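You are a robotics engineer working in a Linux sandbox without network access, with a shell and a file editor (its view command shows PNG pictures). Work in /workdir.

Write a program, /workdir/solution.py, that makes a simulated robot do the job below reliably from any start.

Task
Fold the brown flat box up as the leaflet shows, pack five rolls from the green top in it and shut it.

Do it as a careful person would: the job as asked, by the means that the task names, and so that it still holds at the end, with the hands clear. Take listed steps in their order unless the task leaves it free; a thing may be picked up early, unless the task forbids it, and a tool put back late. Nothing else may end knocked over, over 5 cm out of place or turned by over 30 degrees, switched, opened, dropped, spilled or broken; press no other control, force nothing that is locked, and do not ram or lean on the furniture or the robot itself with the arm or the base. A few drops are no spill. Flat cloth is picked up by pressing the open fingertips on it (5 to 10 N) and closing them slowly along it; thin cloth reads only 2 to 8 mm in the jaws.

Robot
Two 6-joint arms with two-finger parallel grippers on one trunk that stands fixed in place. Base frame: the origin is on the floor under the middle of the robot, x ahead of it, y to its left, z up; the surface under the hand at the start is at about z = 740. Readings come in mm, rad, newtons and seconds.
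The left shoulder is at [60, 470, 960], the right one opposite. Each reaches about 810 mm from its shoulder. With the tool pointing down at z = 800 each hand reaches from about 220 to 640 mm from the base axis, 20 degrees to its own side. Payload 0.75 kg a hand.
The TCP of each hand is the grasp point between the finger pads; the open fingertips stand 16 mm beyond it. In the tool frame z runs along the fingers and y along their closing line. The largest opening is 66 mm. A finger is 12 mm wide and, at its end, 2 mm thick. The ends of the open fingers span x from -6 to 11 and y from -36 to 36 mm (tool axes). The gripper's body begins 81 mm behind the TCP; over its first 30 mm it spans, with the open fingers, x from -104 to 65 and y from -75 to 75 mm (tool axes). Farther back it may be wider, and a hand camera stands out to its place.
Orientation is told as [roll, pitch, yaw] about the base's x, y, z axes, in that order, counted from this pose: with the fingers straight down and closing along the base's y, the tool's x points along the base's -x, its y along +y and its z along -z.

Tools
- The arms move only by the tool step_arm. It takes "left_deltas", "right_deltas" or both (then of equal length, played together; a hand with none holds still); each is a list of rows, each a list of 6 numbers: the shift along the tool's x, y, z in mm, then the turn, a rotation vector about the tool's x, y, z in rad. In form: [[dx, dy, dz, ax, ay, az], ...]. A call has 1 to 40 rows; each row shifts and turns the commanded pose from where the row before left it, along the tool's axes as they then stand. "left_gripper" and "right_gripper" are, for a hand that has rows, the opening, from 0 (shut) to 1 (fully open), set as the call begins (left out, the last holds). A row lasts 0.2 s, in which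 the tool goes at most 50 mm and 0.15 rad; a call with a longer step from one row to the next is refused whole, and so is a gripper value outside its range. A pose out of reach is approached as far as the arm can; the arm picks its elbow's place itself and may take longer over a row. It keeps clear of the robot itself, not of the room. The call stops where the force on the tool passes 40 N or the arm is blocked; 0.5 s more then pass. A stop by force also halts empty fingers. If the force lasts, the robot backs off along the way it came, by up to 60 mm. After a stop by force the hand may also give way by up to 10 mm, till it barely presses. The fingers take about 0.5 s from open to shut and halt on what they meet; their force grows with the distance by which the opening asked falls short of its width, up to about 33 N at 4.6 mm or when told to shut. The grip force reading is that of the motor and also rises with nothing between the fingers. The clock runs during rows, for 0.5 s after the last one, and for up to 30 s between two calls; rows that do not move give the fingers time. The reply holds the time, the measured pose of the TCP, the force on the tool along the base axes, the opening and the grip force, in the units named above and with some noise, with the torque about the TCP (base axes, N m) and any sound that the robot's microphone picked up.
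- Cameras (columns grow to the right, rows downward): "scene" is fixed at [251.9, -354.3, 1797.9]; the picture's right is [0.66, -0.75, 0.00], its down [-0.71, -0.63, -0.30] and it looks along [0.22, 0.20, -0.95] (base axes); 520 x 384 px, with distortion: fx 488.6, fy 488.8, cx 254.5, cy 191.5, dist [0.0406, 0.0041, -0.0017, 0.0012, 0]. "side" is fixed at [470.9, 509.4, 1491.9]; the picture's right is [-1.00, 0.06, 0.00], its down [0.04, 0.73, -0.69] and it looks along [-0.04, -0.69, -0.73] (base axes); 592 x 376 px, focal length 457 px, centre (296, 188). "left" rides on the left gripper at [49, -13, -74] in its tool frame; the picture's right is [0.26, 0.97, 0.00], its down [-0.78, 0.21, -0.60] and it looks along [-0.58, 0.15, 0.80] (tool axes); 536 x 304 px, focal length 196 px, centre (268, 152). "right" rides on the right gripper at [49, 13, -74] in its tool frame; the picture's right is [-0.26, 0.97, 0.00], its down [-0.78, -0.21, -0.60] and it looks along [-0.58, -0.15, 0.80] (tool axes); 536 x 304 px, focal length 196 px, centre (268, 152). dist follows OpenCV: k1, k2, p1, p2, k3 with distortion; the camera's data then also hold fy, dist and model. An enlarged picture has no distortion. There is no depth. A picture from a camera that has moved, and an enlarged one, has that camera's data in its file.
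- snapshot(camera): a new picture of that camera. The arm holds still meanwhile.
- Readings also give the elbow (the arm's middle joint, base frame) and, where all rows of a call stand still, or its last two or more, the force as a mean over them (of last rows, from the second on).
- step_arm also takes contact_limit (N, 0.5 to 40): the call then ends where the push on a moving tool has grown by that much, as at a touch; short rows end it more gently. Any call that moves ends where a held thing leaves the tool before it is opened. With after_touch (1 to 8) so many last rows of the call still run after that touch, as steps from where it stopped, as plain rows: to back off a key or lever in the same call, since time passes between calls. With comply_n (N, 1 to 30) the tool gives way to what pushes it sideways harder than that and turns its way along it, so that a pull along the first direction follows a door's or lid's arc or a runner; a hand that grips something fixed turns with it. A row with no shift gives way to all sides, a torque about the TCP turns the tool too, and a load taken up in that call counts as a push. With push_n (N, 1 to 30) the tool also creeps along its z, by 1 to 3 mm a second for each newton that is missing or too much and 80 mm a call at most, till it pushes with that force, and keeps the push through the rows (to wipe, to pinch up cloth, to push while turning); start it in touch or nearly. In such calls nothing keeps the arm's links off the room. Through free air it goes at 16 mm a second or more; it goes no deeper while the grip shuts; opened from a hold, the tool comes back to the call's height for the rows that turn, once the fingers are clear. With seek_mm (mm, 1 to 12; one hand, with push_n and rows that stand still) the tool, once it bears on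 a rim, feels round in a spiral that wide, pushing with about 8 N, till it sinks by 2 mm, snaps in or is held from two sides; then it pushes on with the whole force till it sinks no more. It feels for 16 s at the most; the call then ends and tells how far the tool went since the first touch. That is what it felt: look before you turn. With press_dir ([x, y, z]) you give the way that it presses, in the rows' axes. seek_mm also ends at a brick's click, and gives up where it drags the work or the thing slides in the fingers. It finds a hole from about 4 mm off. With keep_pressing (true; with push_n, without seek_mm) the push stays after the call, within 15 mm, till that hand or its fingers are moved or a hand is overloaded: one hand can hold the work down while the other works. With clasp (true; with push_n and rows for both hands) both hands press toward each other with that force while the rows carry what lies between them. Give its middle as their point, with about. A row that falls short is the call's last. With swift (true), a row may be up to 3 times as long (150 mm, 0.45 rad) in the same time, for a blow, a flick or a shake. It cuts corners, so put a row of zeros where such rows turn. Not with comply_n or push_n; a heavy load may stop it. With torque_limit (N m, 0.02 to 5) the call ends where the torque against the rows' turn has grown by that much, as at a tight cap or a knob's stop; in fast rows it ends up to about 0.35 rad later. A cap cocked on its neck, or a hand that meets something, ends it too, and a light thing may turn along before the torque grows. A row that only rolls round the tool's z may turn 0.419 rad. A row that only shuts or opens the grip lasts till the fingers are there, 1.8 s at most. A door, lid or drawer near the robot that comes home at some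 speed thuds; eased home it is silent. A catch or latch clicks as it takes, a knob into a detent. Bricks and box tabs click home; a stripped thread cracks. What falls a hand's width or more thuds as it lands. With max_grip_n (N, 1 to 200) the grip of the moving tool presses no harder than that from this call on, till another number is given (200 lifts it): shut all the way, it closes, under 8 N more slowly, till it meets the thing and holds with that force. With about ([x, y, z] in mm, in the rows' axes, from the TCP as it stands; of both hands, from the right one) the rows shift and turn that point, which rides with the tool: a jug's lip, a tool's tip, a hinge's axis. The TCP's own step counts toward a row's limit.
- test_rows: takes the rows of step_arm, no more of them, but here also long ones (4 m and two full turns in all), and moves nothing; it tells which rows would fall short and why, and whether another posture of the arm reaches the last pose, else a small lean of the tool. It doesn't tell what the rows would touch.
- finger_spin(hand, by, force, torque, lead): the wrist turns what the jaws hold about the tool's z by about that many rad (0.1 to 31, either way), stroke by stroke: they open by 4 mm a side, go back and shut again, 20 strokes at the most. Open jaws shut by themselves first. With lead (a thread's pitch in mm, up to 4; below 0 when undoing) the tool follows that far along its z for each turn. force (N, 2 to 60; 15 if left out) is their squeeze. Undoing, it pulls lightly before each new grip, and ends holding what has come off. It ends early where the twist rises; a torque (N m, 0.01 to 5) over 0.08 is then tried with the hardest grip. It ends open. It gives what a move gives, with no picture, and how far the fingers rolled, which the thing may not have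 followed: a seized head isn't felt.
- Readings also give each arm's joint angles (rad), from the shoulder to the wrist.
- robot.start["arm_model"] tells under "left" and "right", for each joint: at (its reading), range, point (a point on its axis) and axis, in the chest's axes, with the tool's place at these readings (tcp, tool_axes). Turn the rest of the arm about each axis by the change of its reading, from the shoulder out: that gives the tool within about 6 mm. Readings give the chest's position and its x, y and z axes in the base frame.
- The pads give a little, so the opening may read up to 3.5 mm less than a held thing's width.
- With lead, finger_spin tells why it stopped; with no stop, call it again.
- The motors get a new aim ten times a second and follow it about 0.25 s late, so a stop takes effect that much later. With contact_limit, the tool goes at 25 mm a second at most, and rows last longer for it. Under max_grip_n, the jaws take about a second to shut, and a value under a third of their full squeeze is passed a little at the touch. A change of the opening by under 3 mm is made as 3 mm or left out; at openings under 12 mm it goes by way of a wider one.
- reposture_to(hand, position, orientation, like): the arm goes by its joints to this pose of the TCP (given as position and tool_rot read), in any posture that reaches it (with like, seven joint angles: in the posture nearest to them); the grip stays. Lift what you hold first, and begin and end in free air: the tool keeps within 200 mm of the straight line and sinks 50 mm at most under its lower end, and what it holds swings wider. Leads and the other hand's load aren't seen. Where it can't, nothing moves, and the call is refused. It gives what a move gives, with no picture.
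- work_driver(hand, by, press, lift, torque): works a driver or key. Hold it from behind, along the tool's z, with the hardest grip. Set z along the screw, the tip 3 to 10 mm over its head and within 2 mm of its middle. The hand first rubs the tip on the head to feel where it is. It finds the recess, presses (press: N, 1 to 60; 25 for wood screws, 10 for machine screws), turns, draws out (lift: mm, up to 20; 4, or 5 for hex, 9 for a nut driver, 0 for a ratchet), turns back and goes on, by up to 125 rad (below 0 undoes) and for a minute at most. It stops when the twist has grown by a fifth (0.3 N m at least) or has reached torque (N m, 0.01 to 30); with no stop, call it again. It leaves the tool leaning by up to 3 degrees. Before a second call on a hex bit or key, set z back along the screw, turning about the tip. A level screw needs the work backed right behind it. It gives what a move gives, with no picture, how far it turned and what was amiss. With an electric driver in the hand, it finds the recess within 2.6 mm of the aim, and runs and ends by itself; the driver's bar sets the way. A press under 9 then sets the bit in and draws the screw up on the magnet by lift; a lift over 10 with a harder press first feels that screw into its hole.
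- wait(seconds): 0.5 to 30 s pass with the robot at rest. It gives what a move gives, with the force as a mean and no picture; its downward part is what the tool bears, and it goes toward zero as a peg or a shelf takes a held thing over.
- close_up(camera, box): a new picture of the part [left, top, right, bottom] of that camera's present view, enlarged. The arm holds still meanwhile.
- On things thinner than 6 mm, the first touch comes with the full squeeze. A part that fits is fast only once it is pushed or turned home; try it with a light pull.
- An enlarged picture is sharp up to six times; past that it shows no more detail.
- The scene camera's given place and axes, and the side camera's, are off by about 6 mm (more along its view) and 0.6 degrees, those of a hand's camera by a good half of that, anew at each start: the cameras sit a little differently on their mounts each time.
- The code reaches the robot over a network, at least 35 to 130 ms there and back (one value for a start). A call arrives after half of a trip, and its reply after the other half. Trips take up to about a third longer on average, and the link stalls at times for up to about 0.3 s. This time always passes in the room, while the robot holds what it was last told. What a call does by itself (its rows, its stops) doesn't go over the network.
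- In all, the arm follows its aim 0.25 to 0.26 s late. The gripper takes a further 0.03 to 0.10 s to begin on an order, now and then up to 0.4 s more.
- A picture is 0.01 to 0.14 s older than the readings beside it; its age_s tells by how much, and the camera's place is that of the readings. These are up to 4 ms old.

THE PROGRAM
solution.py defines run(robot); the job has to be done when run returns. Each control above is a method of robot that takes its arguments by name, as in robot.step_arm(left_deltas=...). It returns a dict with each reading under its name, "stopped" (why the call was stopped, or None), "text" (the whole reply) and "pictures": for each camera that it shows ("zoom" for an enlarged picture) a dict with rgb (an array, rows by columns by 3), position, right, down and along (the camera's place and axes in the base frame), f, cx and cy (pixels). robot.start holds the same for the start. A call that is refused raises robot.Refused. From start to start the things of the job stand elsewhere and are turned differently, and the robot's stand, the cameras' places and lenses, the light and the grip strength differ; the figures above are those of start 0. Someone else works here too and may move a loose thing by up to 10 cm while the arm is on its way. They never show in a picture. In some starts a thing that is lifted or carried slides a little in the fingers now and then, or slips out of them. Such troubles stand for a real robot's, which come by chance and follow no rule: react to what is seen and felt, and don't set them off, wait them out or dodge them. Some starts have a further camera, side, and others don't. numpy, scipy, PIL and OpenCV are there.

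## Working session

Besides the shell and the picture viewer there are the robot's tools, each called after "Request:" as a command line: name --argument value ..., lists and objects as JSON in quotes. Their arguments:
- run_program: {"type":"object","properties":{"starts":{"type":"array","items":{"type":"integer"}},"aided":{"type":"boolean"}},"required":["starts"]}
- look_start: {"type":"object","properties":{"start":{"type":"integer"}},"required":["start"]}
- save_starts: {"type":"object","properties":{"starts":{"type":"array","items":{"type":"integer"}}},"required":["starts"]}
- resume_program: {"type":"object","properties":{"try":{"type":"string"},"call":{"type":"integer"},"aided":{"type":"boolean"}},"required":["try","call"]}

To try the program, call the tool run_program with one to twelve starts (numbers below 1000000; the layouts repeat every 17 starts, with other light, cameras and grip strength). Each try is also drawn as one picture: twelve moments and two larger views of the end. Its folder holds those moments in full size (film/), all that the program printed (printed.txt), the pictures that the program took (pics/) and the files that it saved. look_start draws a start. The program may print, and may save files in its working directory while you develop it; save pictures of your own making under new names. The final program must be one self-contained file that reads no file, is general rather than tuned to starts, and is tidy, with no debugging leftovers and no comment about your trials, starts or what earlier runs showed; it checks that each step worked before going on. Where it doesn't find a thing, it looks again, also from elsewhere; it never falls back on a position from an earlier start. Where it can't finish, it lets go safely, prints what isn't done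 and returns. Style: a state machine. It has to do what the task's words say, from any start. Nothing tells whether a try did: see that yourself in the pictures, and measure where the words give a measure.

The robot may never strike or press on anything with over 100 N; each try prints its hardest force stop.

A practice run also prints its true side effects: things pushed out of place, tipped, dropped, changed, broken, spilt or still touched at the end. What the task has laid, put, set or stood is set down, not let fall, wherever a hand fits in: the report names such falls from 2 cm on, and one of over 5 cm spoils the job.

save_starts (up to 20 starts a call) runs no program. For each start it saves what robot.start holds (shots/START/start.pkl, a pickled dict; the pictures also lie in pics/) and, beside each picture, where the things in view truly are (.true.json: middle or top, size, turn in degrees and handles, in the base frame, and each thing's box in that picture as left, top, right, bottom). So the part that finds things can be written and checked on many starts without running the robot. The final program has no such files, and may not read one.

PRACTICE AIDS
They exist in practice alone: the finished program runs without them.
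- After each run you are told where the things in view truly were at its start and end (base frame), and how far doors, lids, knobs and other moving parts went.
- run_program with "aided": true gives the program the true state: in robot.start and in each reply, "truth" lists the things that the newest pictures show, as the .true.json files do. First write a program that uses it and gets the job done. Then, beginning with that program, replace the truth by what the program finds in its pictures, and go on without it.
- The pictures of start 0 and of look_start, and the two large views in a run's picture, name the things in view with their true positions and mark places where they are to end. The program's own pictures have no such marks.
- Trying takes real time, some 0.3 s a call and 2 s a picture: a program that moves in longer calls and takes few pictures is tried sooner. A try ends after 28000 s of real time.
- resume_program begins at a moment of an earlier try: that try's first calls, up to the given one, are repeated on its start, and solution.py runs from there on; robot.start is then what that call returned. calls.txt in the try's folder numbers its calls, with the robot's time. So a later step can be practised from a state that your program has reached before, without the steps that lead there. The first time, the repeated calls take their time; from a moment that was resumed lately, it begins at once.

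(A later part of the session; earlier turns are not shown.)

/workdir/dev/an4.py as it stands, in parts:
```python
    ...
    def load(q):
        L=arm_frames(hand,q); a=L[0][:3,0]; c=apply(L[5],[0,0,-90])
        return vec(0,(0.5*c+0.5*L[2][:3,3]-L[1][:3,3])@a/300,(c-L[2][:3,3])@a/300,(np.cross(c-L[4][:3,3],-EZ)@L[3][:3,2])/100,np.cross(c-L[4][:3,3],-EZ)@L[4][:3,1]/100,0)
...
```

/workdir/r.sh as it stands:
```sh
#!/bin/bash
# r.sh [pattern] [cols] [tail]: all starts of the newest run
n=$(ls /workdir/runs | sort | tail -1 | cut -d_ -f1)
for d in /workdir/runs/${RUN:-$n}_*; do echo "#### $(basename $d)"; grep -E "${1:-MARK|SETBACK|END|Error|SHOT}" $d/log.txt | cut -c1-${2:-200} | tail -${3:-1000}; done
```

```bash
cd /workdir; cat src/4_rig.py src/3_world.py src/dev.py
```

```text
# ------------------------------------------------------------------------------------------------------------ arms

LEVER = vec(450, 450, 350, 200, 200, 40)
STIFFNESS = vec(43, 265, 227, 10.4, 37, 10.4) * 1e3
FULL_GRIP = 200


def pose_read(reading, hand):
    rot = Rotation.from_euler("xyz", reading[hand + "_tool_rot"]).as_matrix() @ DOWN
    return frame(rot, reading[hand + "_position"])


def row_of(a, b):
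    d = inverse(a) @ b
    return [float(x) for x in (*d[:3, 3], *rotvec_of(d[:3, :3]))]


class Hand:
    """One arm with its gripper and camera. It is led by its joints, ahead of them by what their friction takes."""

    def __init__(self, name, robot, world):
        self.name, self.robot, self.world = name, robot, world
        self.read(robot.start)
        self.learned = {1: np.zeros(6), -1: np.zeros(6)}
        self.taken_at, self.clicks, self.other = None, 0, None
        self.start_here()
        picture = robot.start["pictures"][name]
        self.given_mount, self.fitted_mount = inverse(self.reading) @ View(name, picture).given, None
        self.view(picture)

    def read(self, reading):
        self.reading = pose_read(reading, self.name)
        listed = np.delete(reading[self.name + "_joint angles"], 2)
        q = joints_for(self.name, self.reading, listed)
        self.q = listed if q is None or abs(listed[4]) < 0.1 else q
        self.width = reading[self.name + "_width"]
        self.force = np.linalg.norm(reading[self.name + "_ft_force"])

    def start_here(self):
        self.sent, self.aim = self.reading, self.q.copy()
        self.way, self.lag, self.run_up, self.press = np.zeros(6), np.zeros(6), np.zeros(6), 0.0

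    def drop_plans(self):
        """Forgets what was planned and not played."""
        commanded = joints_for(self.name, self.sent, self.q)
        self.aim, self.press = self.q.copy(), 0.0
        self.lag = np.zeros(6) if commanded is None else np.clip(self.q - commanded, -0.03, 0.03)

    @property
    def pose(self):
        return self.world.tool(self.name, self.q)

    @property
    def goal(self):
        return self.world.tool(self.name, self.aim)

    def joints(self, pose):
        offset = self.world.x[JOINT_OFFSET[self.name]]
        q = joints_for(self.name, pose, self.aim + offset)
        if q is None:
            raise Setback(f"a pose is out of the {self.name} hand's reach")
        return q - offset

    def wrist_turn(self, pose):
        """How far the last joint is turned at a pose; large where it is out of reach."""
        q = joints_for(self.name, pose)
        return 9.0 if q is None else abs(q[5])

    def friction_lag(self, q, way):
        behind = apply(arm_frames(self.name, q)[-1], vec(0, 0, -90))
        reach = np.linalg.norm((behind - SHOULDER[self.name])[:2])
        forward = vec(-4, -17, -6, -3, -7, -4) * 1e-3 + self.learned[1]
        backward = vec(3, max(12 + 0.1 * (reach - 280), 12), 10, 4, 3, 3) * 1e-3 + self.learned[-1]
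        return np.where(way > 0, forward, backward)

    def plan(self, poses, step=30.0, twist=0.11, press=0.0, at=0.0):
        """Commands that carry the tool through true poses, at last pressing down with a point of its closing line."""
        commands, self.run_up = [], np.zeros(6)
        poses = spaced([self.goal] + list(poses), step, twist)
        for pose, push in zip(poses, np.linspace(self.press, press, len(poses) + 1)[1:]):
            q = self.joints(pose)
            dq = q - self.aim
            way = np.where(np.abs(dq) < 1e-6, self.way, np.sign(dq))
            self.run_up = np.where(way == self.way, self.run_up, 0) + np.abs(dq)
            self.lag += np.clip(self.friction_lag(q, way) - self.lag, -8 * np.abs(dq), 8 * np.abs(dq))
            self.aim, self.way = q, way
            wrench = np.concatenate([-push * EZ, np.cross(pose[:3, :3] @ (TIP + at * EY), -push * EZ)])
            lead = jacobian(self.name, q).T @ wrench / STIFFNESS
            lead[1] *= np.interp(self.lag[1], (-0.01, 0.02), (1.0, 1.35))
            commands.append(arm_frames(self.name, q - self.lag + lead)[-1])
        self.press = press
        return commands

    def correction(self):
        """The next command that takes up what is left of the joints' misses."""
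        miss = self.aim - self.q
        for j in np.flatnonzero(np.abs(miss) * LEVER > 0.5):
            way = np.sign(miss[j])
            ahead = self.q[j] - (self.aim[j] - self.lag[j])
            usual = self.friction_lag(self.aim, np.full(6, way))[j]
            if way != self.way[j] or way * (ahead - usual) > 0.004:
                self.lag[j] = usual + way * 0.002
            else:
                self.lag[j] -= 0.8 * miss[j]
            self.way[j] = way
        return arm_frames(self.name, self.aim - self.lag)[-1]

    def send(self, commands, width=None, grip=None):
        """Plays commands, with an opening in mm and a limit on the grip in N."""
        orders = {} if grip is None else {"max_grip_n": grip}
        if width is not None:
            orders[self.name + "_gripper"] = float(np.clip(width / OPEN, 0, 1))
        while commands:
            commands = spaced([self.sent] + commands, 48, 0.14)
            part, commands = commands[:40], commands[40:]
            orders[self.name + "_deltas"] = [row_of(a, b) for a, b in zip([self.sent] + part, part)]
            reply = self.robot.step_arm(**orders)
            self.read(reply)
            self.sent = part[-1]
            self.clicks += str(reply.get("heard", "")).count("click")
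            trouble = reply["stopped"] or next((key for key in reply if "out of reach" in key), None)
            if trouble:
                row, kept = re.search(r"row (\d+)", trouble), self.other.sent
                self.other.read(reply)
                self.other.sent = self.other.reading
                self.reset_commands(reply)
                if not ("left the tool" in trouble and row) or self.taken_at is not None:
                    self.other.start_here()
                    self.start_here()
                    raise Setback(trouble)
                commands = part[int(row.group(1)) - 1:] + commands
                if self.other.press or self.other.width < 20:
                    self.other.send([kept])

    def reset_commands(self, reply):
        """After a stop the commanded pose is not known; this makes it that of the readings."""
        position, angles, joints = (list(reply[f"{self.name}_{key}"]) for key in ("position", "tool_rot", "joint angles"))
        self.sent = self.reading
        with contextlib.suppress(self.robot.Refused):
            self.robot.reposture_to(hand=self.name, position=position, orientation=angles, like=joints)

    def push(self, poses, width=None, grip=None, settle=0, tolerance=1.0, **way):
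        """Goes through poses, in touch with something or not, and corrects the last up to `settle` times."""
        self.send(self.plan(poses, **way), width, grip)
        self.settle(settle, tolerance)

    def move(self, poses, width=None, grip=None, settle=0, tolerance=1.0, **way):
        """Goes through poses in free air, and learns from the miss how the joints lag."""
        self.send(self.plan(poses, **way), width, grip)
        for j in np.flatnonzero(self.run_up > 0.02):
            self.learned[int(self.way[j])][j] += 0.4 * np.clip(self.q[j] - self.aim[j], -0.015, 0.015)
        self.settle(settle, tolerance)

    def settle(self, times, tolerance):
        for _ in range(times):
            mm, degrees = apart(self.goal @ shift(*TIP), self.pose @ shift(*TIP))
            if mm < tolerance and degrees < tolerance / 2:
                return
            self.send([self.correction()])

    def set_width(self, width, rows=2, grip=None):
        self.send([self.sent] * rows, width, grip)

    def travel(self, goal, width=None, above=110.0, then=(), **way):
        """Goes up, across and down to a pose, turning the wrist the way that keeps it off its stops."""
        a, b = self.pose, goal.copy()
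        a[2, 3], b[2, 3] = max(a[2, 3], TABLE_Z + above), max(b[2, 3], TABLE_Z + above)
        a, b = (pose if (near := within_reach(self.name, pose, 6)) is None else near for pose in (a, b))
        qa = self.joints(a) + self.world.x[JOINT_OFFSET[self.name]]
        qb = joints_for(self.name, b)
        if qb is None:
            raise Setback(f"a pose is out of the {self.name} hand's reach")
        if abs(qb[3]) > 2:
            qb = joints_for(self.name, b, np.zeros(6))
        path = [frame(arm_frames(self.name, qa + k * (qb - qa))[-1][:3, :3], a[:3, 3] + k * (b - a)[:3, 3])
                for k in np.linspace(0, 1, 7)]
        path = [pose if (near := within_reach(self.name, pose, 5)) is None else near for pose in path]
        grip = FULL_GRIP if self.taken_at is None else None
        self.move(path + [goal, *then], width, grip, step=45, twist=0.13, **way)

    def view(self, picture):
        view = View(self.name, picture)
        if self.fitted_mount is None and self.width > OPEN - 4:
            self.fitted_mount = fit_mount(view, self.given_mount, self.width)
        q = joints_for(self.name, view.given @ inverse(self.given_mount), self.q)
        view.joints = self.q.copy() if q is None or abs(self.q[4]) < 0.1 else q
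        view.mount = self.given_mount if self.fitted_mount is None else self.fitted_mount
        view.pose = self.world.camera(view)
        return view

    def look(self):
        view = self.view(self.robot.snapshot(camera=self.name)["pictures"][self.name])
        view.hide(view.pose @ inverse(view.mount), self.width)
        view.hide(self.other.pose, self.other.width)
        return view


def jaws(base, side, point, roll, width, lean=0.0):
    """Jaws that close along a frame's x, with the inner fingertip at a point and the outer one rolled up."""
    rot = turn_deg(-EY, roll) @ turn_deg(EX, lean) @ np.column_stack([side * EY, side * EX, -EZ])
    return base @ frame(rot, point - rot @ (TIP - side * width / 2 * EY))


class Across:
    """Poses of a hand whose jaws close across one of the box's creases, in that crease's frame."""

    def __init__(self, hand, name, along=0.0, lean=0.0):
        self.hand, self.local, self.lean = hand, crease_frame(name, along), lean
        turns = {}
        for self.side in (1, -1):
            upright = within_reach(hand.name, self.inner(vec(0, 0, 20), 0, OPEN, 0))
            turns[self.side] = 9.0 if upright is None else hand.wrist_turn(upright)
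        self.side = min(turns, key=turns.get)

    @property
    def frame(self):
        return self.hand.world.box() @ self.local

    def inner(self, point, roll, width, lean=None):
        return jaws(self.frame, self.side, point, roll, width, self.lean if lean is None else lean)

    def middle(self, point, roll, width, lean=None):
        return self.inner(point - width / 2 * xz(roll), roll, width, lean)

    def outer(self, point, roll, width=OPEN, lean=None):
        return self.inner(point - width * xz(roll), roll, width, lean)

    def inner_tip(self):
        return apply(inverse(self.frame) @ self.hand.pose, TIP - self.side * self.hand.width / 2 * EY)
# ----------------------------------------------------------------------------------------------------------- world

PLACE = slice(0, 3)
FOLDS = slice(3, 17)
FIXED_CAMERA = {"scene": slice(17, 23), "side": slice(23, 29)}
JOINT_OFFSET = {"left": slice(29, 35), "right": slice(35, 41)}
PLAY = {"left": slice(41, 47), "right": slice(47, 53)}
MOUNT_TURN = {"left": slice(53, 56), "right": slice(56, 59)}
PLAY_SIGMA = vec(0.6, 0.6, 0.6, 0.002, 0.002, 0.002)


def fold_index(name):
    return FOLDS.start + HINGES.index(name)


class World:
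    """Kalman estimate of the box's place and folds, of the arms' joint offsets and of the cameras' mounts."""

    def __init__(self):
        self.x, sigma = np.zeros(59), np.zeros(59)
        sigma[PLACE], sigma[FOLDS] = (30, 30, 0.1), 0.05
        for part in FIXED_CAMERA.values():
            sigma[part] = (6, 6, 10, 0.01, 0.01, 0.01)
        for hand in SHOULDER:
            sigma[JOINT_OFFSET[hand]] = (0.015, 0.015, 0.02, 0.04, 0.04, 0.04)
            sigma[PLAY[hand]], sigma[MOUNT_TURN[hand]] = PLAY_SIGMA, 0.005
        self.cov = np.diag(sigma ** 2)

    def box(self, x=None):
        return on_table(*(self.x if x is None else x)[PLACE])

    def folds(self, x=None):
        return dict(zip(HINGES, (self.x if x is None else x)[FOLDS]))

    def fold(self, name):
        return self.x[fold_index(name)]

    def reset(self, index, value, sigma):
        self.x[index] = value
        self.cov[index, :] = self.cov[:, index] = 0
        self.cov[index, index] = sigma ** 2

    def expect(self, folds, sigma):
        for name, angle in folds.items():
            self.reset(fold_index(name), angle, sigma)

    def loosen(self, mm, degrees):
        self.cov[PLACE, PLACE] += np.diag(vec(mm, mm, math.radians(degrees)) ** 2)

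    def moved_to(self, box):
        self.x[PLACE] = *box[:2, 3], math.radians(bearing(box[:, 0]))
        self.loosen(8, 3)

    def tool(self, hand, q, x=None):
        return arm_frames(hand, q + (self.x if x is None else x)[JOINT_OFFSET[hand]])[-1]

    def camera(self, view, x=None):
        x = self.x if x is None else x
        if view.name in FIXED_CAMERA:
            return view.given @ nudge(x[FIXED_CAMERA[view.name]])
        return (self.tool(view.name, view.joints, x) @ nudge(x[PLAY[view.name]])
                @ about(TIP, turn(x[MOUNT_TURN[view.name]])) @ view.mount)

    def box_in(self, view, x=None):
        return inverse(self.camera(view, x)) @ self.box(x)

    def fit(self, view, x, reaches, panels):
        """The estimate and its covariance after fitting these panels' outline from x on; None without enough of it."""
        parts = [PLACE, FOLDS] + [table[view.name] for table in (FIXED_CAMERA, JOINT_OFFSET, PLAY, MOUNT_TURN)
                                  if view.name in table]
        steps, prior = np.diag(np.sqrt(np.diag(self.cov)) * 1e-3), np.linalg.inv(self.cov)
        for reach in reaches:
            placed, frames = self.box_in(view, x), panel_frames(self.folds(x))
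            outline = Outline(view, placed, frames, reach, panels)
            if outline.count < 12:
                return None
            misfit, jac = outline.misfit(placed, frames), np.zeros((outline.count, len(x)))
            for part in parts:
                for i in np.flatnonzero(steps.diagonal()[part] > (1e-4 if part is FOLDS else 0)) + part.start:
                    y = x + steps[i]
                    moved = (placed, panel_frames(self.folds(y))) if part is FOLDS else (self.box_in(view, y), frames)
                    jac[:, i] = (outline.misfit(*moved) - misfit) / steps[i, i]
            x, info = robust_step(misfit, jac, x, self.x, prior, max(reach / 4, 0.4), 0.5)
        cov = np.linalg.inv(info)
        return x, (cov + cov.T) / 2

    def see(self, view, options=(), reach=12, earlier=()):
        """Takes in a picture of the box and tells whether the model fits it.

        It chooses among the options for unsure folds, with the help of earlier pictures of the box as it stands.
        """
        sights = [(other, other.box) for other in earlier]
        if view.name in PLAY:
            for i, sigma in enumerate(PLAY_SIGMA):
                self.reset(PLAY[view.name].start + i, 0.0, sigma)
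        steady = [name for name in PANELS if not options or name not in carried_by(options[0])]
        x = (self.fit(view, self.x, [r for r in (40, 24, 12, 6) if r <= reach], steady) or [self.x])[0]
        trials = []
        for option in likely_folds([(view, self.box_in(view, x))] + sights, self.folds(x), options) if options else [{}]:
            trial, guess = copy.deepcopy(self), x.copy()
            trial.expect(option, 6.0)
            guess[FOLDS] = np.where([name in option for name in HINGES], trial.x[FOLDS], x[FOLDS])
            fitted = trial.fit(view, guess, (8, 4, 2, 1.5), PANELS)
            if fitted:
                seen = view, self.box_in(view, fitted[0]), panel_frames(self.folds(fitted[0]))
                shown, lacking = edge_support(*seen)
                if outline_clash(*seen) < 0.25 and lacking < 0.4 * shown:
                    surprise = np.minimum(((fitted[0] - self.x)[FOLDS] / 15) ** 2, 10).sum()
                    support = sum(likeness(*sight, seen[2]) for sight in [seen[:2]] + sights)
                    trials.append((support - surprise, fitted))
        if not trials:
            return False
        _, fitted = max(trials, key=lambda trial: trial[0])
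        self.x, self.cov = fitted
        for name in options[0] if options else ():
            if self.cov[fold_index(name), fold_index(name)] > 9:
                self.expect({name: self.fold(name)}, 3.0)
        view.pose, view.box = self.camera(view), self.box_in(view)
        return True
# ================= DEV HOOKS =================
import sys,pickle,base64,zlib,time,traceback,copy
np.set_printoptions(linewidth=200,suppress=True,precision=1)
SHORT={'right side':'near side','left side':'far side','right front ear':'near front ear','left front ear':'far front ear','right back ear':'near back ear','left back ear':'far back ear','front wall':'front','wall top':'rim','inner wall':'inner','back wall':'back','lid':'lid','lid flap':'tuck','right lid wing':'near wing','left lid wing':'far wing'}
def truth(reply):
    out={}
    for t in reply.get('truth',None) or []:
        n=t['name']
        if n=='brown flat box': out['box']=(*t['centre'],(t['yaw']+360)%360-180,t['tilt'])
        elif 'now' in t and n.startswith('brown'): out[SHORT.get(n[15:],n[15:])]=t['now']
        elif n=='roll': out.setdefault('rolls',[]).append((*t['centre'],t.get('tilt',0)))
    return out
def brief(n): return ''.join(w[0] for w in n.split()).upper() if ' ' in n else n
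LOGF=open('log.txt','w'); LOOKF=open('looks.pkl','wb'); MARKS={}; G={}
def log(*a): print(*a,file=LOGF); LOGF.flush()
def where():
    f=sys._getframe(2); names=[]
    while f and len(names)<2:
        n=f.f_code.co_name
        if n not in ('send','push','move','settle','set_width','travel','g','dev_send','look','observe','look_from','dev_see','wrapped','<lambda>','scene_view'): names.append(f'{n}:{f.f_lineno}')
        f=f.f_back
    return names[0]
def tline(tr):
    b=tr.get('box')
    return ' '.join(f'{brief(k)}={v:.0f}' for k,v in sorted(tr.items()) if k not in('box','rolls') and abs(v)>0.6)+(f' box {b[0]:.0f} {b[1]:.0f} {b[3]:.0f}'+(f' UP {b[2]:.0f} {b[4]}' if b[2]>742 or b[4]>1 else '') if b else '')
class Counted:
    def __init__(self,robot,n=0): self._r=robot; self.n=n; self.start=robot.start; self.Refused=robot.Refused; self.last=robot.start; self.picture=None
    def __getattr__(self,k):
        f=getattr(self._r,k)
        def g(**kw):
            self.n+=1
            r=self.last=f(**kw)
            if 'left_ft_force' in r:
                if r['stopped']: log('   stop;',r['stopped'],'forces before',G.get('F'),'after',r['left_ft_force'],r['right_ft_force'])
                G['F']=r['left_ft_force'],r['right_ft_force']
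            if k in('snapshot','close_up'): self.picture=list(r['pictures'].values())[0]
            if k=='step_arm':
                name='left' if 'left_deltas' in kw else 'right'; job=G['job']; hand=getattr(job,name)
                q=joints_for(name,pose_read(r,name),hand.aim); q=hand.q if q is None else q
                B=inverse(job.world.box()); T=B@job.world.tool(name,q); w=r[name+'_width']
                tip=apply(T,TIP); miss=tip-apply(B@hand.goal,TIP); F=B[:3,:3]@np.array(r[name+'_ft_force'])
                f0=lambda v:','.join(f'{x:.0f}' for x in v)
                extra=' '.join(f'[{kk[:60]}: {str(v)[:75]}]' for kk,v in r.items() if (kk not in self.start and kk!='truth' and 'joints allow' not in kk and 'mean force' not in kk and 'stops so far' not in kk and 'stopped in' not in kk) or (kk=='stopped' and v))
                log(f"{self.n} {r['t']:.0f}s {where()} {name[0].upper()}{len(kw[name+'_deltas'])} tip {f0(tip)} miss {f0(miss)} w{w:.0f} g{r[name+'_grasp_force']:.0f} F{f0(F)} |",tline(truth(r)),extra)
            return r
        return g
_see=World.see
def dev_see(self,view,options=(),reach=12,earlier=()):
    R=G['robot']; tr=truth(R.last); before=dict(x=self.x.copy(),cov=self.cov.copy()); t0=time.time()
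    ok=_see(self,view,options,reach,earlier); f=self.folds(); b=tr.get('box')
    p={k:(cv2.imencode('.png',np.ascontiguousarray(v[:,:,::-1]))[1] if k=='rgb' else v) for k,v in R.picture.items()}
    pickle.dump(dict(n=R.n,where=where(),name=view.name,picture=p,hidden=np.packbits(view.hidden),joints=view.joints,mount=getattr(view,'mount',None),options=list(options),reach=reach,earlier=len(earlier),truth=tr,ok=ok,after=self.x.copy(),**before),LOOKF); LOOKF.flush()
    errs=' '.join(f'{brief(k)}={f[k]:.0f}/{tr[k]:.0f}' for k in HINGES if k in tr and (abs(f[k]-tr[k])>3 or (options and k in options[0]))) if tr else ' '.join(f'{brief(k)}={v:.0f}' for k,v in f.items() if abs(v)>0.6)
    log(f"{R.n} SEE {view.name} {where()} {'ok' if ok else 'FAIL'} clash {outline_clash(view,self.box_in(view),panel_frames(f)):.2f} {time.time()-t0:.1f}s box",
        f'{self.x[0]:.0f} {self.x[1]:.0f} {math.degrees(self.x[2]):.1f}', 'err',vec(self.x[0]-b[0],self.x[1]-b[1],math.degrees(self.x[2])-b[3]) if b else '',errs)
    if OPTS.get('truth')=='1' and tr:
        bad={k:tr[k] for k in HINGES if k in tr and abs(f[k]-tr[k])>5}
        if bad or not ok:
            self.x,self.cov=before['x'],before['cov']
            self.expect({k:tr[k] for k in HINGES if k in tr and (abs(tr[k]-self.fold(k))>2 or k in bad)},1.0)
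            if b and not ok and view.name!='scene':
                for i,(v,s) in enumerate(((b[0],3),(b[1],3),(math.radians(b[3]),0.02))): self.reset(i,v,s)
            ok2=_see(self,view,(),reach); log('    truth used',list(bad),ok2); ok=ok2 or bool(b)
    return ok
World.see=dev_see
def snapshot_job(job):
    d={k:v for k,v in job.__dict__.items() if k not in('robot','world','left','right','scene','pinning')}
    hands={h.name:{k:v for k,v in h.__dict__.items() if k not in('robot','world','other')} for h in (job.left,job.right)}
    scene={k:v for k,v in job.scene.__dict__.items() if not(isinstance(v,np.ndarray) and v.size>100)}
    return copy.deepcopy(dict(job=d,hands=hands,world=job.world.__dict__,scene=scene,pinning=job.pinning.name if job.pinning else None))
def restore_job(m,robot):
    job=Job.__new__(Job); job.__dict__.update(m['job']); job.robot=robot; job.world=World(); job.world.__dict__.update(m['world'])
    for n,d in m['hands'].items():
        h=Hand.__new__(Hand); h.__dict__.update(d); h.robot,h.world=robot,job.world; h.__dict__.setdefault("taken_at",None); setattr(job,n,h)
    job.left.other,job.right.other=job.right,job.left
    job.scene=View.__new__(View); job.scene.__dict__.update(m['scene']); job.pinning=getattr(job,m['pinning']) if m['pinning'] else None
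    return job
def fingerprint(r):
    if 'right_position' in r: return np.array([*r['left_position'],*r['right_position'],r['t']])
    p=list(r['pictures'].values())[0]; return np.array([*p['position'],p['f'],p['cx'],p['cy'],p['rgb'].mean()])
def mismatch(m,r):
    if 'right_position' in r: return sum(np.abs(m['hands'][h]['reading'][:3,3]-r[h+'_position']).sum() for h in SHOULDER)
    return np.abs(m['print']-fingerprint(r)).sum()
def mark(label,state=None):
    key=f"{label}.{G['robot'].n}"; MARKS[key]=dict(snapshot_job(G['job']),call=G['robot'].n,state=state or label,print=fingerprint(G['robot'].last))
    pickle.dump(MARKS,open('marks.pkl','wb')); log('=== MARK',key,f"real {time.time()-G['t0']:.0f}")
class Enough(Exception): pass
def wrap_state(name):
    f=getattr(Job,name)
    def wrapped(self):
        mark(name)
        if name==OPTS.get('stop'): raise Enough()
        try: return f(self)
        except (Setback,G['robot'].Refused) as e:
            log('!!! SETBACK',name,e,' <- '.join(f'{x.name}:{x.lineno}' for x in traceback.extract_tb(e.__traceback__)[:0:-1]))
            G['setbacks']=G.get('setbacks',0)+1
            if G['setbacks']>int(OPTS.get('setbacks',99)): raise Enough()
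            raise
    setattr(Job,name,wrapped)
def shot(name,centre=(0,0,30),half=190):
    job=G['job']; job.scene_view(apply(job.world.box(),[np.array(centre)+half*vec(np.cos(a),np.sin(a),0) for a in np.arange(0,6.28,0.5)]))
    cv2.imwrite(name+'.png',G['robot'].picture['rgb'][:,:,::-1]); log('SHOT',name,tline(truth(G['robot'].last)),np.round(truth(G['robot'].last).get('rolls',[])).tolist())
real_run=run
def run(robot):
    G['t0']=time.time()
    for n in STEPS: wrap_state(n)
    if STATE and robot.start.get("t",1)>0:
        m=min(pickle.loads(zlib.decompress(base64.b64decode(STATE))),key=lambda m:mismatch(m,robot.start)); R=G['robot']=Counted(robot,m['call']); job=restore_job(m,R); state=OPTS.get('state',m['state'])
    else:
        R=G['robot']=Counted(robot); job=Job(R); state='survey'
    G['job']=job; log('start keys',list(robot.start)[:5])
    try:
        if 'experiment' in globals(): experiment(job)
        else: real_run(R,job,state)
    except Enough: pass
    except Exception: log(traceback.format_exc()[-700:]); print(traceback.format_exc()[-300:])
    shot('end'); log('END real',round(time.time()-G['t0']),'offsets',*(np.degrees(job.world.x[s]) for s in JOINT_OFFSET.values()))
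    print('calls',R.n,'setbacks',G.get('setbacks',0)); print(' '*2600)
```

```bash
cd /workdir; cat lock.sh seg.sh v.sh; for s in 16 11 3; do echo "== $s"; grep -n "MARK lock\|MARK lid_flaps\|SETBACK" runs/082_start$s/log.txt | head -3; done
```

```text
#!/bin/bash
./r.sh "roll_lip_over|click_tabs|push_lip_down|SETBACK|hold_front|END" 260 | sed -E 's/ (FBE|NBE|NFE|FFE|NS|FS)=(8[7-9]|9[0-2])//g' | sed -n '/####/p;/SEE right/,$p' | cut -c1-170
#!/bin/bash
# seg.sh RUN START from-call to-call [drop-keys-regex]
awk -v a=$3 -v b=$4 '{n=$1+0} n>=a&&n<=b || (/^!!!|^===/ && last>=a && last<=b) {print} n>0{last=n}' /workdir/runs/$(printf %03d $((10#$1)))_start$2/log.txt | sed -E "s/ (${5:-FBE|NBE})=[-0-9/]+//g; s/^([0-9]+) [0-9]+s /\1 /; s/\[stopped: stopped in row [0-9]+ \([a-z]+ hand\): the (held thing|force)[^]]*\]/[\1]/; s/:[0-9]{4} / /" | cut -c1-${6:-165}
#!/bin/bash
# v.sh [grep] [drop-keys] [cols] [run] : compact view of the newest run's logs
n=$(ls /workdir/runs | sort | tail -1 | cut -d_ -f1)
for d in /workdir/runs/${RUN:-$n}_start${S:-*}; do echo "## $(basename $d)"; grep -E "${1:-.}" $d/log.txt | sed -E "s/ (${2:-FBE|NBE})=[-0-9/]+//g; s/^([0-9]+) [0-9]+s /\1 /; s/:[0-9]{3,4}\b//g; s/\[stopped: stopped in row ([0-9]+) \([a-z]+ hand\): the (held|force)[^]]*\]/[\2 \1]/; s/ clash [0-9.]+ [0-9.]+s//" | grep -v "^   stop;" | cut -c1-${3:-150}; done
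== 16
399:=== MARK lock.397 real 321
435:!!! SETBACK lock the inner wall does not come to the front wall push_lip_down:1511 <- roll_lip_over:1494 <- lock:1721
445:!!! SETBACK front_wall a pose is out of the right hand's reach joints:806 <- plan:826 <- move:894 <- travel:924 <- bring:1351 <- front_wall:1708
== 11
405:=== MARK lock.405 real 325
457:!!! SETBACK lock the front wall has not locked check_front:1535 <- lock:1724
473:=== MARK lock.470 real 381
== 3
382:=== MARK lock.379 real 299
429:=== MARK lid_flaps.425 real 337
728:!!! SETBACK pack the roll is not in the jaws carry:1621 <- pack:1801
```

```bash
cd /workdir; ./seg.sh 082 16 397 436 'NBE|FBE|back|lid|tuck|NW|FW' 190
```

```text
397 SEE left look_at_front ok clash 0.02 0.7s box 399 -86 -0.4 err [4.5 0.8 0.6] front=43/44 rim=21/7 inner=12/23 NS=63/68 NFE=84/88
=== MARK lock.397 real 321
398 roll_lip_over L15 tip -32,224,46 miss 3,-1,3 w4 g0 F-3,1,4 | FS=67 front=44 inner=23 NS=68 rim=7 box 394 -87 -1 
399 unpin R6 tip -2,-64,99 miss 0,-1,1 w46 g0 F-3,-2,-7 | FS=67 front=44 inner=23 NFE=88 NS=68 rim=7 box 394 -88 -1 
400 hold_side R6 tip -116,-25,74 miss -0,0,-1 w46 g0 F7,9,-5 | FFE=89 front=44 inner=23 NFE=88 NS=68 rim=7 box 394 -88 -1 
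401 hold_side R3 tip -116,-23,32 miss -0,2,2 w46 g0 F3,2,4 | FFE=89 front=44 inner=23 NFE=88 NS=68 rim=7 box 394 -88 -1 
402 hold_side R1 tip -117,-24,30 miss -1,1,0 w46 g0 F3,3,5 | FFE=89 front=44 inner=23 NFE=88 NS=68 rim=7 box 394 -88 -1 
403 hold_side R3 tip -104,-23,33 miss 1,2,3 w2 g33 F-9,-7,4 | front=43 inner=23 NFE=88 NS=92 rim=7 box 397 -87 -1 
404 hold_side R3 tip -103,-23,31 miss 1,2,1 w2 g33 F-4,-3,12 | front=43 inner=23 NFE=88 NS=92 rim=7 box 398 -87 -1 
405 roll_lip_over L2 tip -33,210,21 miss 2,3,1 w4 g0 F-5,5,6 | FFE=89 front=43 inner=23 NFE=88 NS=92 rim=7 box 398 -87 -1 
406 roll_lip_over L1 tip -34,209,19 miss 1,1,-1 w4 g0 F-7,5,5 | FFE=89 front=43 inner=23 NFE=88 NS=92 rim=7 box 398 -87 -1 
407 roll_lip_over L13 tip -33,149,53 miss 2,1,0 w4 g0 F0,1,-6 | FFE=89 front=43 inner=23 NFE=88 NS=92 rim=7 box 398 -87 -1 
408 fold_to L22 tip -32,79,77 miss 3,2,-4 w4 g0 F-6,10,3 | FFE=89 FS=67 front=87 inner=24 NFE=90 NS=92 rim=8 box 398 -87 -1 
409 fold_to L1 tip -35,77,79 miss 0,0,-2 w4 g0 F7,-7,-6 | FFE=90 front=87 inner=24 NFE=90 NS=92 rim=8 box 398 -87 -1 
410 fold_to L8 tip -33,77,60 miss 2,0,2 w50 g0 F-7,13,7 | FFE=104 FS=69 front=90 inner=46 NFE=90 NS=92 rim=20 box 398 -87 -1 
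411 fold_to L1 tip -33,77,60 miss 2,0,1 w50 g0 F-7,14,8 | FFE=105 FS=69 front=91 inner=46 NFE=90 NS=92 rim=21 box 398 -87 -1 
412 fold_to L3 tip -29,73,57 miss 6,0,9 w49 g0 F-10,20,15 | FFE=108 FS=71 front=91 inner=47 NFE=90 NS=92 rim=26 box 400 -89 -2 
413 fold_to L1 tip -29,72,56 miss 6,-0,8 w49 g0 F-6,16,18 | FFE=110 FS=71 front=91 inner=47 NFE=90 NS=92 rim=28 box 400 -89 -2 
414 let_side_go R1 tip -102,-25,30 miss 4,-0,0 w2 g33 F11,5,-7 | FFE=112 FS=72 front=92 inner=47 NFE=117 NS=91 rim=29 box 400 -90 -2 
415 let_side_go R1 tip -102,-26,30 miss 3,-1,0 w30 g0 F0,-1,-1 | FFE=113 FS=73 front=91 inner=49 NFE=117 NS=91 rim=29 box 399 -90 -2 
416 let_side_go R2 tip -106,-24,82 miss 1,1,2 w30 g0 F3,4,-7 | FFE=113 FS=73 front=91 inner=49 NFE=117 NS=91 rim=30 box 399 -90 -2 
417 hold_side R10 tip 112,-25,73 miss -4,-0,-2 w48 g0 F-15,-9,2 | FFE=115 FS=74 front=91 inner=50 NFE=113 NS=91 rim=31 box 399 -90 -2 
418 hold_side R3 tip 112,-24,27 miss -3,1,-3 w48 g0 F4,2,4 | FFE=115 FS=74 front=91 inner=50 NFE=112 NS=91 rim=32 box 399 -90 -2 
419 hold_side R1 tip 115,-27,27 miss -1,-2,-3 w48 g0 F-16,-7,2 | FFE=115 FS=75 front=91 inner=50 NFE=111 NS=91 rim=32 box 399 -90 -2 
420 hold_side R3 tip 107,-29,29 miss 3,-4,-1 w2 g33 F18,9,-1 | FFE=98 FS=92 front=91 inner=56 NFE=97 NS=80 rim=35 box 397 -92 -2 
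421 let_side_go R1 tip 107,-27,28 miss 2,-2,-2 w2 g33 F-15,-9,2 | FFE=105 FS=92 front=91 inner=58 NFE=98 NS=81 rim=34 box 397 -91 -2 
422 let_side_go R1 tip 107,-26,28 miss 2,-1,-2 w30 g0 F-4,-2,2 | FFE=102 FS=91 front=91 inner=58 NFE=98 NS=81 rim=35 box 397 -91 -2 
423 let_side_go R3 tip 108,-24,83 miss 1,1,3 w30 g0 F-4,-1,-6 | FFE=100 FS=91 front=91 inner=59 NFE=97 NS=81 rim=35 box 397 -91 -2 
424 SEE right roll_lip_over ok clash 0.01 0.1s box 400 -88 -0.6 err [3.  2.7 1.4] rim=62/35 inner=20/59 FS=88/91 FFE=90/100 NS=85/81 NFE=90/97
425 push_lip_down L3 tip -35,67,48 miss 0,2,0 w40 g1 F-8,12,12 | FFE=95 FS=81 front=91 inner=67 NFE=97 NS=81 rim=32 box 397 -88 -1 
426 push_lip_down L3 tip -33,66,40 miss 2,1,4 w39 g3 F-5,11,14 | FFE=92 FS=82 front=91 inner=90 NFE=93 NS=82 rim=25 box 397 -89 -1 
427 push_lip_down L3 tip -32,66,34 miss 3,0,6 w37 g6 F-6,15,17 | FFE=92 FS=83 front=91 inner=99 NFE=92 NS=83 rim=26 box 397 -89 -1 
428 push_lip_down L3 tip -32,66,29 miss 3,-1,8 w34 g8 F-4,14,17 | FFE=92 FS=84 front=91 inner=107 NFE=92 NS=84 rim=31 box 397 -89 -1 
429 push_lip_down L3 tip -32,68,25 miss 3,-1,8 w31 g11 F-4,15,17 | FFE=91 FS=85 front=90 inner=111 NFE=91 NS=85 rim=36 box 397 -90 -1 
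430 push_lip_down L3 tip -39,70,15 miss -4,-4,-2 w40 g28 F-6,18,12 | FFE=91 FS=84 front=91 inner=113 NFE=91 NS=84 rim=21 box 392 -85 -2 UP 746 3 
431 push_lip_down L3 tip -39,73,14 miss -4,-8,2 w40 g27 F7,-22,0 | FFE=91 FS=84 front=90 inner=115 NFE=91 NS=84 rim=19 box 391 -82 -2 UP 745 3 
432 push_lip_down L3 tip -39,74,14 miss -4,-8,3 w39 g32 F1,-3,-2 | FFE=91 FS=85 front=90 inner=118 NFE=91 NS=85 rim=16 box 392 -82 -2 UP 745 3 
!!! SETBACK lock the inner wall does not come to the front wall push_lip_down <- roll_lip_over:1494 <- lock:1721
433 let_go L2 tip -39,77,11 miss 0,4,-3 w51 g0 F5,-14,-2 | FFE=88 FS=73 front=57 inner=67 NFE=88 NS=74 rim=16 box 392 -106 -1 
434 let_go L5 tip -66,61,76 miss -1,-1,-4 w51 g0 F1,-0,-6 | FFE=88 FS=73 front=51 inner=67 NFE=88 NS=74 rim=16 box 387 -113 1 
435 let_go R2 tip 110,-20,91 miss 3,1,8 w42 g0 F1,0,0 | FFE=88 FS=73 front=51 inner=67 NFE=88 NS=74 rim=16 box 387 -113 1 
436 let_go R6 tip 109,-53,161 miss -0,-1,2 w42 g0 F-3,-1,-8 | FFE=88 FS=73 front=51 inner=67 NFE=88 NS=74 rim=16 box 387 -113 1 
```

```bash
cd /workdir; python3 - <<'E'
import json,glob
f=sorted(glob.glob('shots/*/**/*.true.json',recursive=True)+glob.glob('shots/*/*.true.json'))[0]
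d=json.load(open(f))
for t in (d if isinstance(d,list) else d.get('things',d)):
    s=json.dumps(t)
    if 'side' in s or 'wall top' in s or 'inner' in s: print(s[:420])
E
for r in runs/*; do m=$(grep -ohE "\b(NS|FS)=[0-9]+" $r/log.txt 2>/dev/null | cut -d= -f2 | sort -n | tail -1); [ -n "$m" ] && [ "$m" -gt 143 ] && echo -n "$(basename $r):$m "; done; ls dev | head -40
```

```text
{"name": "brown flat box inside", "top": [449.0, -234.0, 743.0], "size": [186.0, 126.0], "yaw": -158.0}
{"name": "brown flat box wall top", "centre": [397.0, -104.0, 741.0], "moves": "turns", "axis": [0.93, 0.37, 0.0], "pivot": [399.0, -107.0, 741.0], "now": -0.0, "shut_open": [90.0, 0.0], "box": [99, 25, 140, 99]}
{"name": "brown flat box inner wall", "centre": [387.0, -77.0, 741.0], "handles": [[380.0, -60.0, 741.0]], "moves": "turns", "axis": [0.93, 0.37, 0.0], "pivot": [396.0, -101.0, 741.0], "now": -0.0, "shut_open": [90.0, 0.0], "box": [103, 22, 166, 98]}
{"name": "brown flat box right side", "centre": [325.0, -282.0, 741.0], "moves": "turns", "axis": [-0.37, 0.93, 0.0], "pivot": [350.0, -272.0, 741.0], "now": 0.0, "shut_open": [90.0, 0.0], "box": [0, 0, 66, 40]}
{"name": "brown flat box left side", "centre": [572.0, -183.0, 741.0], "moves": "turns", "axis": [0.37, -0.93, 0.0], "pivot": [548.0, -193.0, 741.0], "now": 0.0, "shut_open": [90.0, 0.0]}
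070_start5:145 072_start1:157 072_start11:153 072_start3:148 072_start5:161 072_start7:150 082_start12:144 082_start3:144 an1.py
an2.py
an3.py
an4.py
arm.py
b.sh
build.py
dbg.py
e1.py
e10.py
e11.py
e12.py
e13.py
e14.py
e15.py
e16.py
e17.py
e18.py
e19.py
e2.py
e20.py
e21.py
e22.py
e23.py
e24.py
e25.py
e26.py
e27.py
e28.py
e29.py
e3.py
e4.py
e5.py
e6.py
e7.py
e8.py
e9.py
ear.py
fold0.py
fold1.py
```

```bash
cd /workdir; ./seg.sh 082 3 379 425 'NBE|FBE|back|lid|tuck|NW|FW' 170 | sed -n '8,50p'
```

```text
385 hold_side R3 tip -105,-24,31 miss -0,1,1 w2 g34 F-9,-8,6 | FFE=90 front=44 inner=9 NFE=88 NS=92 rim=18 box 399 -86 0 
386 hold_side R3 tip -104,-24,30 miss -0,1,1 w2 g33 F-6,-3,11 | FFE=90 front=44 inner=9 NFE=88 NS=92 rim=18 box 400 -86 0 
387 roll_lip_over L2 tip -34,210,19 miss 1,3,-1 w4 g0 F-7,7,6 | FFE=90 front=44 inner=9 NFE=88 NS=92 rim=18 box 400 -86 0 
388 roll_lip_over L1 tip -33,209,19 miss 2,1,-1 w4 g0 F-7,7,6 | FFE=90 front=44 inner=9 NFE=88 NS=92 rim=18 box 400 -86 0 
389 roll_lip_over L13 tip -33,152,51 miss 2,1,0 w4 g0 F-1,2,-6 | FFE=90 front=44 inner=9 NFE=88 NS=92 rim=18 box 400 -86 0 
390 fold_to L23 tip -31,82,79 miss 4,4,-3 w4 g0 F-9,12,4 | FFE=90 FS=71 front=85 inner=9 NFE=90 NS=92 rim=20 box 400 -86 0 
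391 fold_to L1 tip -34,80,82 miss 1,1,-0 w4 g0 F1,4,-6 | FFE=90 FS=71 front=86 inner=9 NFE=90 NS=92 rim=20 box 400 -86 0 
392 fold_to L8 tip -31,76,63 miss 4,-0,4 w50 g0 F-9,12,6 | FFE=103 FS=73 front=90 inner=20 NFE=90 NS=92 rim=39 box 400 -86 0 
393 fold_to L1 tip -31,76,62 miss 4,-1,4 w51 g1 F4,-3,10 | FFE=104 FS=73 front=90 inner=20 NFE=90 NS=92 rim=40 box 400 -86 0 
394 fold_to L3 tip -31,71,54 miss 4,-1,6 w50 g1 F-9,15,8 | FFE=112 FS=77 front=90 inner=21 NFE=90 NS=92 rim=54 box 400 -86 0 
395 fold_to L1 tip -31,71,53 miss 4,-1,5 w51 g2 F3,0,10 | FFE=112 FS=78 front=90 inner=21 NFE=90 NS=92 rim=56 box 400 -86 0 
396 let_side_go R1 tip -104,-24,30 miss 1,1,1 w2 g34 F9,9,-8 | FFE=113 FS=78 front=90 inner=21 NFE=91 NS=92 rim=56 box 400 -86 0 
397 let_side_go R1 tip -105,-24,30 miss 1,1,0 w30 g0 F6,8,-7 | FFE=113 FS=78 front=90 inner=21 NFE=91 NS=92 rim=57 box 400 -86 0 
398 let_side_go R2 tip -105,-25,79 miss 2,-0,-1 w30 g0 F2,0,-7 | FFE=113 FS=78 front=90 inner=21 NFE=91 NS=92 rim=57 box 400 -86 0 
399 hold_side R10 tip 113,-26,71 miss -2,-1,-4 w48 g0 F-15,-8,2 | FFE=113 FS=79 front=90 inner=21 NFE=90 NS=88 rim=58 box 400 -86 0 
400 hold_side R3 tip 115,-25,29 miss -1,-0,-1 w48 g0 F4,2,4 | FFE=114 FS=79 front=90 inner=21 NFE=90 NS=88 rim=58 box 400 -86 0 
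401 hold_side R1 tip 114,-26,27 miss -2,-1,-3 w48 g0 F-10,-6,3 | FFE=114 FS=79 front=90 inner=21 NFE=91 NS=88 rim=58 box 400 -86 0 
402 hold_side R3 tip 106,-28,30 miss 1,-3,-0 w2 g33 F17,9,-8 | FFE=91 FS=92 front=90 inner=20 NFE=90 NS=88 rim=66 box 399 -86 0 UP 744 1 
403 let_side_go R1 tip 105,-27,28 miss -1,-2,-2 w2 g33 F-13,-9,2 | FFE=91 FS=91 front=90 inner=19 NFE=90 NS=88 rim=68 box 398 -86 0 UP 743 1 
404 let_side_go R1 tip 105,-27,28 miss -1,-2,-2 w30 g0 F-9,-6,3 | FFE=91 FS=88 front=90 inner=18 NFE=90 NS=88 rim=68 box 397 -86 0 
405 let_side_go R3 tip 106,-24,80 miss -1,1,0 w30 g0 F-2,-1,-6 | FFE=91 FS=88 front=90 inner=18 NFE=90 NS=88 rim=69 box 397 -86 0 
406 SEE right roll_lip_over ok clash 0.01 0.1s box 394 -86 -0.1 err [-3.3  0.4 -0.1] rim=62/69
407 push_lip_down L3 tip -34,70,43 miss 1,5,-4 w40 g0 F-8,14,6 | FFE=92 FS=88 front=90 inner=19 NFE=91 NS=88 rim=80 box 397 -82 0 
408 push_lip_down L3 tip -34,69,32 miss 1,5,-4 w38 g4 F-5,10,8 | FFE=91 FS=90 front=90 inner=23 NFE=90 NS=90 rim=97 box 397 -83 0 
409 push_lip_down L3 tip -34,68,30 miss 1,3,2 w38 g2 F5,-10,2 | FFE=91 FS=90 front=90 inner=28 NFE=90 NS=90 rim=98 box 397 -84 0 [held thing]
411 push_lip_down L1 tip -39,70,19 miss -4,5,-9 w36 g2 F-6,12,8 | FFE=90 FS=90 front=90 inner=43 NFE=90 NS=90 rim=98 box 396 -83 0 
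412 push_lip_down L3 tip -41,73,9 miss -6,6,-13 w31 g2 F-6,15,7 | FFE=90 FS=90 front=90 inner=57 NFE=90 NS=90 rim=98 box 395 -82 0 
413 push_lip_down L3 tip -41,72,8 miss -6,3,-8 w29 g10 F-6,20,12 | FFE=90 FS=90 front=90 inner=60 NFE=90 NS=90 rim=98 box 395 -83 0 
414 push_lip_down L3 tip -42,72,10 miss -7,-1,-6 w34 g16 F-2,6,10 | FFE=90 FS=90 front=90 inner=61 NFE=91 NS=90 rim=96 box 395 -85 0 UP 743 1 
415 push_lip_down L3 tip -42,75,16 miss -7,-6,5 w10 g30 F1,-3,3 | FFE=90 FS=90 front=90 inner=108 NFE=90 NS=90 rim=72 box 395 -91 0 UP 746 3 
416 push_lip_down L3 tip -42,75,17 miss -7,-6,5 w10 g29 F-1,2,3 | FFE=90 FS=90 front=90 inner=108 NFE=90 NS=90 rim=72 box 395 -91 0 UP 746 3 
417 click_tabs L2 tip -42,77,15 miss -7,-4,4 w36 g0 F4,-9,1 | FFE=90 FS=89 front=90 inner=101 NFE=90 NS=89 rim=78 box 395 -90 0 
418 click_tabs L4 tip -45,81,17 miss -5,3,-6 w36 g0 F7,-16,-6 | FFE=90 FS=89 front=90 inner=101 NFE=90 NS=89 rim=78 box 395 -90 0 
419 click_tabs L1 tip -44,79,20 miss -4,1,-3 w36 g0 F2,-6,-5 | FFE=90 FS=89 front=90 inner=101 NFE=90 NS=89 rim=78 box 395 -90 0 
420 click_tabs L3 tip -43,79,22 miss -3,0,-2 w8 g33 F1,-1,1 | FFE=90 FS=89 front=90 inner=99 NFE=90 NS=89 rim=82 box 396 -88 0 UP 748 4 [heard: click, click]
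421 click_tabs L2 tip -42,80,20 miss -2,2,-3 w8 g33 F-8,16,12 | FFE=90 FS=89 front=90 inner=98 NFE=90 NS=89 rim=82 box 397 -85 0 
422 click_tabs L2 tip -42,80,21 miss -2,2,-2 w40 g0 F-1,2,-1 | FFE=90 FS=89 front=90 inner=97 NFE=90 NS=89 rim=82 box 397 -85 0 
423 click_tabs L3 tip -45,79,77 miss -5,1,-4 w40 g0 F-2,2,-7 | FFE=90 FS=89 front=90 inner=97 NFE=90 NS=89 rim=82 box 397 -85 0 
424 look_at_front L8 tip -48,125,121 miss -3,2,-3 w66 g0 F11,-15,-2 | FFE=90 FS=89 front=90 inner=97 NFE=90 NS=89 rim=82 box 397 -85 0 
425 SEE left look_at_front ok clash 0.01 0.7s box 393 -84 0.1 err [-4.1  0.9  0.1] front=90/90 rim=81/82 inner=98/97
=== MARK lid_flaps.425 real 337
```

```bash
cd /workdir; RUN=072 S=5 ./v.sh "fold:|SETBACK|SEE.*measure|MARK|sweep" "zzz" 150 | sed -n '1,200p' | awk '/MARK (near|far|lip|back|front|lock)|SETBACK|SEE/ || /=1[45][0-9]|=16[0-9]/' | head -50
```

```text
=== MARK near_side.102 real 132
160 fold R3 tip -83,1,9 miss 0,1,5 w12 g12 F-22,0,29 | NBE=-16 NFE=-16 NS=143 box 456 -300 18 
161 fold R1 tip -83,1,9 miss 0,1,4 w12 g11 F-10,1,24 | NBE=-20 NFE=-20 NS=144 box 456 -300 18 
180 fold R3 tip -71,0,12 miss 0,0,4 w21 g6 F-20,-1,26 | NBE=-23 NFE=-23 NS=145 box 463 -298 18 
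181 fold R3 tip -65,0,10 miss 2,0,6 w16 g9 F-22,-1,28 | NBE=-48 NFE=-48 NS=153 box 467 -296 18 
182 fold R1 tip -61,0,9 miss 2,0,5 w10 g10 F-11,-0,20 | NBE=-75 NFE=-75 NS=161 box 471 -295 18 
183 fold R1 tip -62,1,13 miss 6,1,4 w24 g0 F16,1,0 | NBE=-36 NFE=-36 NS=143 box 472 -295 18 
=== MARK far_side.189 real 255
270 fold R3 tip 87,-46,7 miss 0,-1,1 w12 g18 F1,-0,1 | FBE=-13 FFE=-13 FS=141 NS=86 box 395 -254 -1 [held 3]
271 fold R1 tip 86,-46,7 miss -0,-1,0 w12 g16 F7,-0,21 | FBE=-16 FFE=-16 FS=142 NS=86 box 394 -254 -1 
272 fold R3 tip 86,-46,7 miss 2,-1,3 w12 g13 F5,-3,24 | FBE=-18 FFE=-18 FS=143 NS=86 box 394 -254 -1 
273 fold R1 tip 87,-46,7 miss 2,-1,3 w12 g13 F-5,-4,17 | FBE=-18 FFE=-18 FS=142 NS=86 box 395 -254 -1 
292 fold R3 tip 72,-46,11 miss 1,-1,3 w23 g11 F5,-4,26 | FBE=-24 FFE=-24 FS=146 NS=86 box 395 -254 0 
293 fold R3 tip 71,-46,10 miss 4,-1,6 w20 g12 F2,-5,28 | FBE=-41 FFE=-41 FS=151 NS=86 box 395 -254 0 
294 fold R1 tip 71,-45,9 miss 4,0,5 w15 g12 F-4,-3,17 | FBE=-70 FFE=-70 FS=159 NS=86 box 396 -254 0 
295 fold R1 tip 75,-44,12 miss 3,1,3 w24 g0 F-4,-3,2 | FBE=-33 FFE=-33 FS=145 NS=86 box 396 -253 0 
!!! SETBACK far_side the box does not look as expected observe <- look_from <- fold_flap <- far_side
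=== MARK far_side.306 real 405
!!! SETBACK far_side the box does not look as expected observe <- look_from <- fold_flap <- far_side
=== MARK far_side.322 real 423
!!! SETBACK far_side the box does not look as expected observe <- look_from <- fold_flap <- far_side
=== MARK far_side.329 real 434
!!! SETBACK far_side the box does not look as expected observe <- look_from <- fold_flap <- far_side
```

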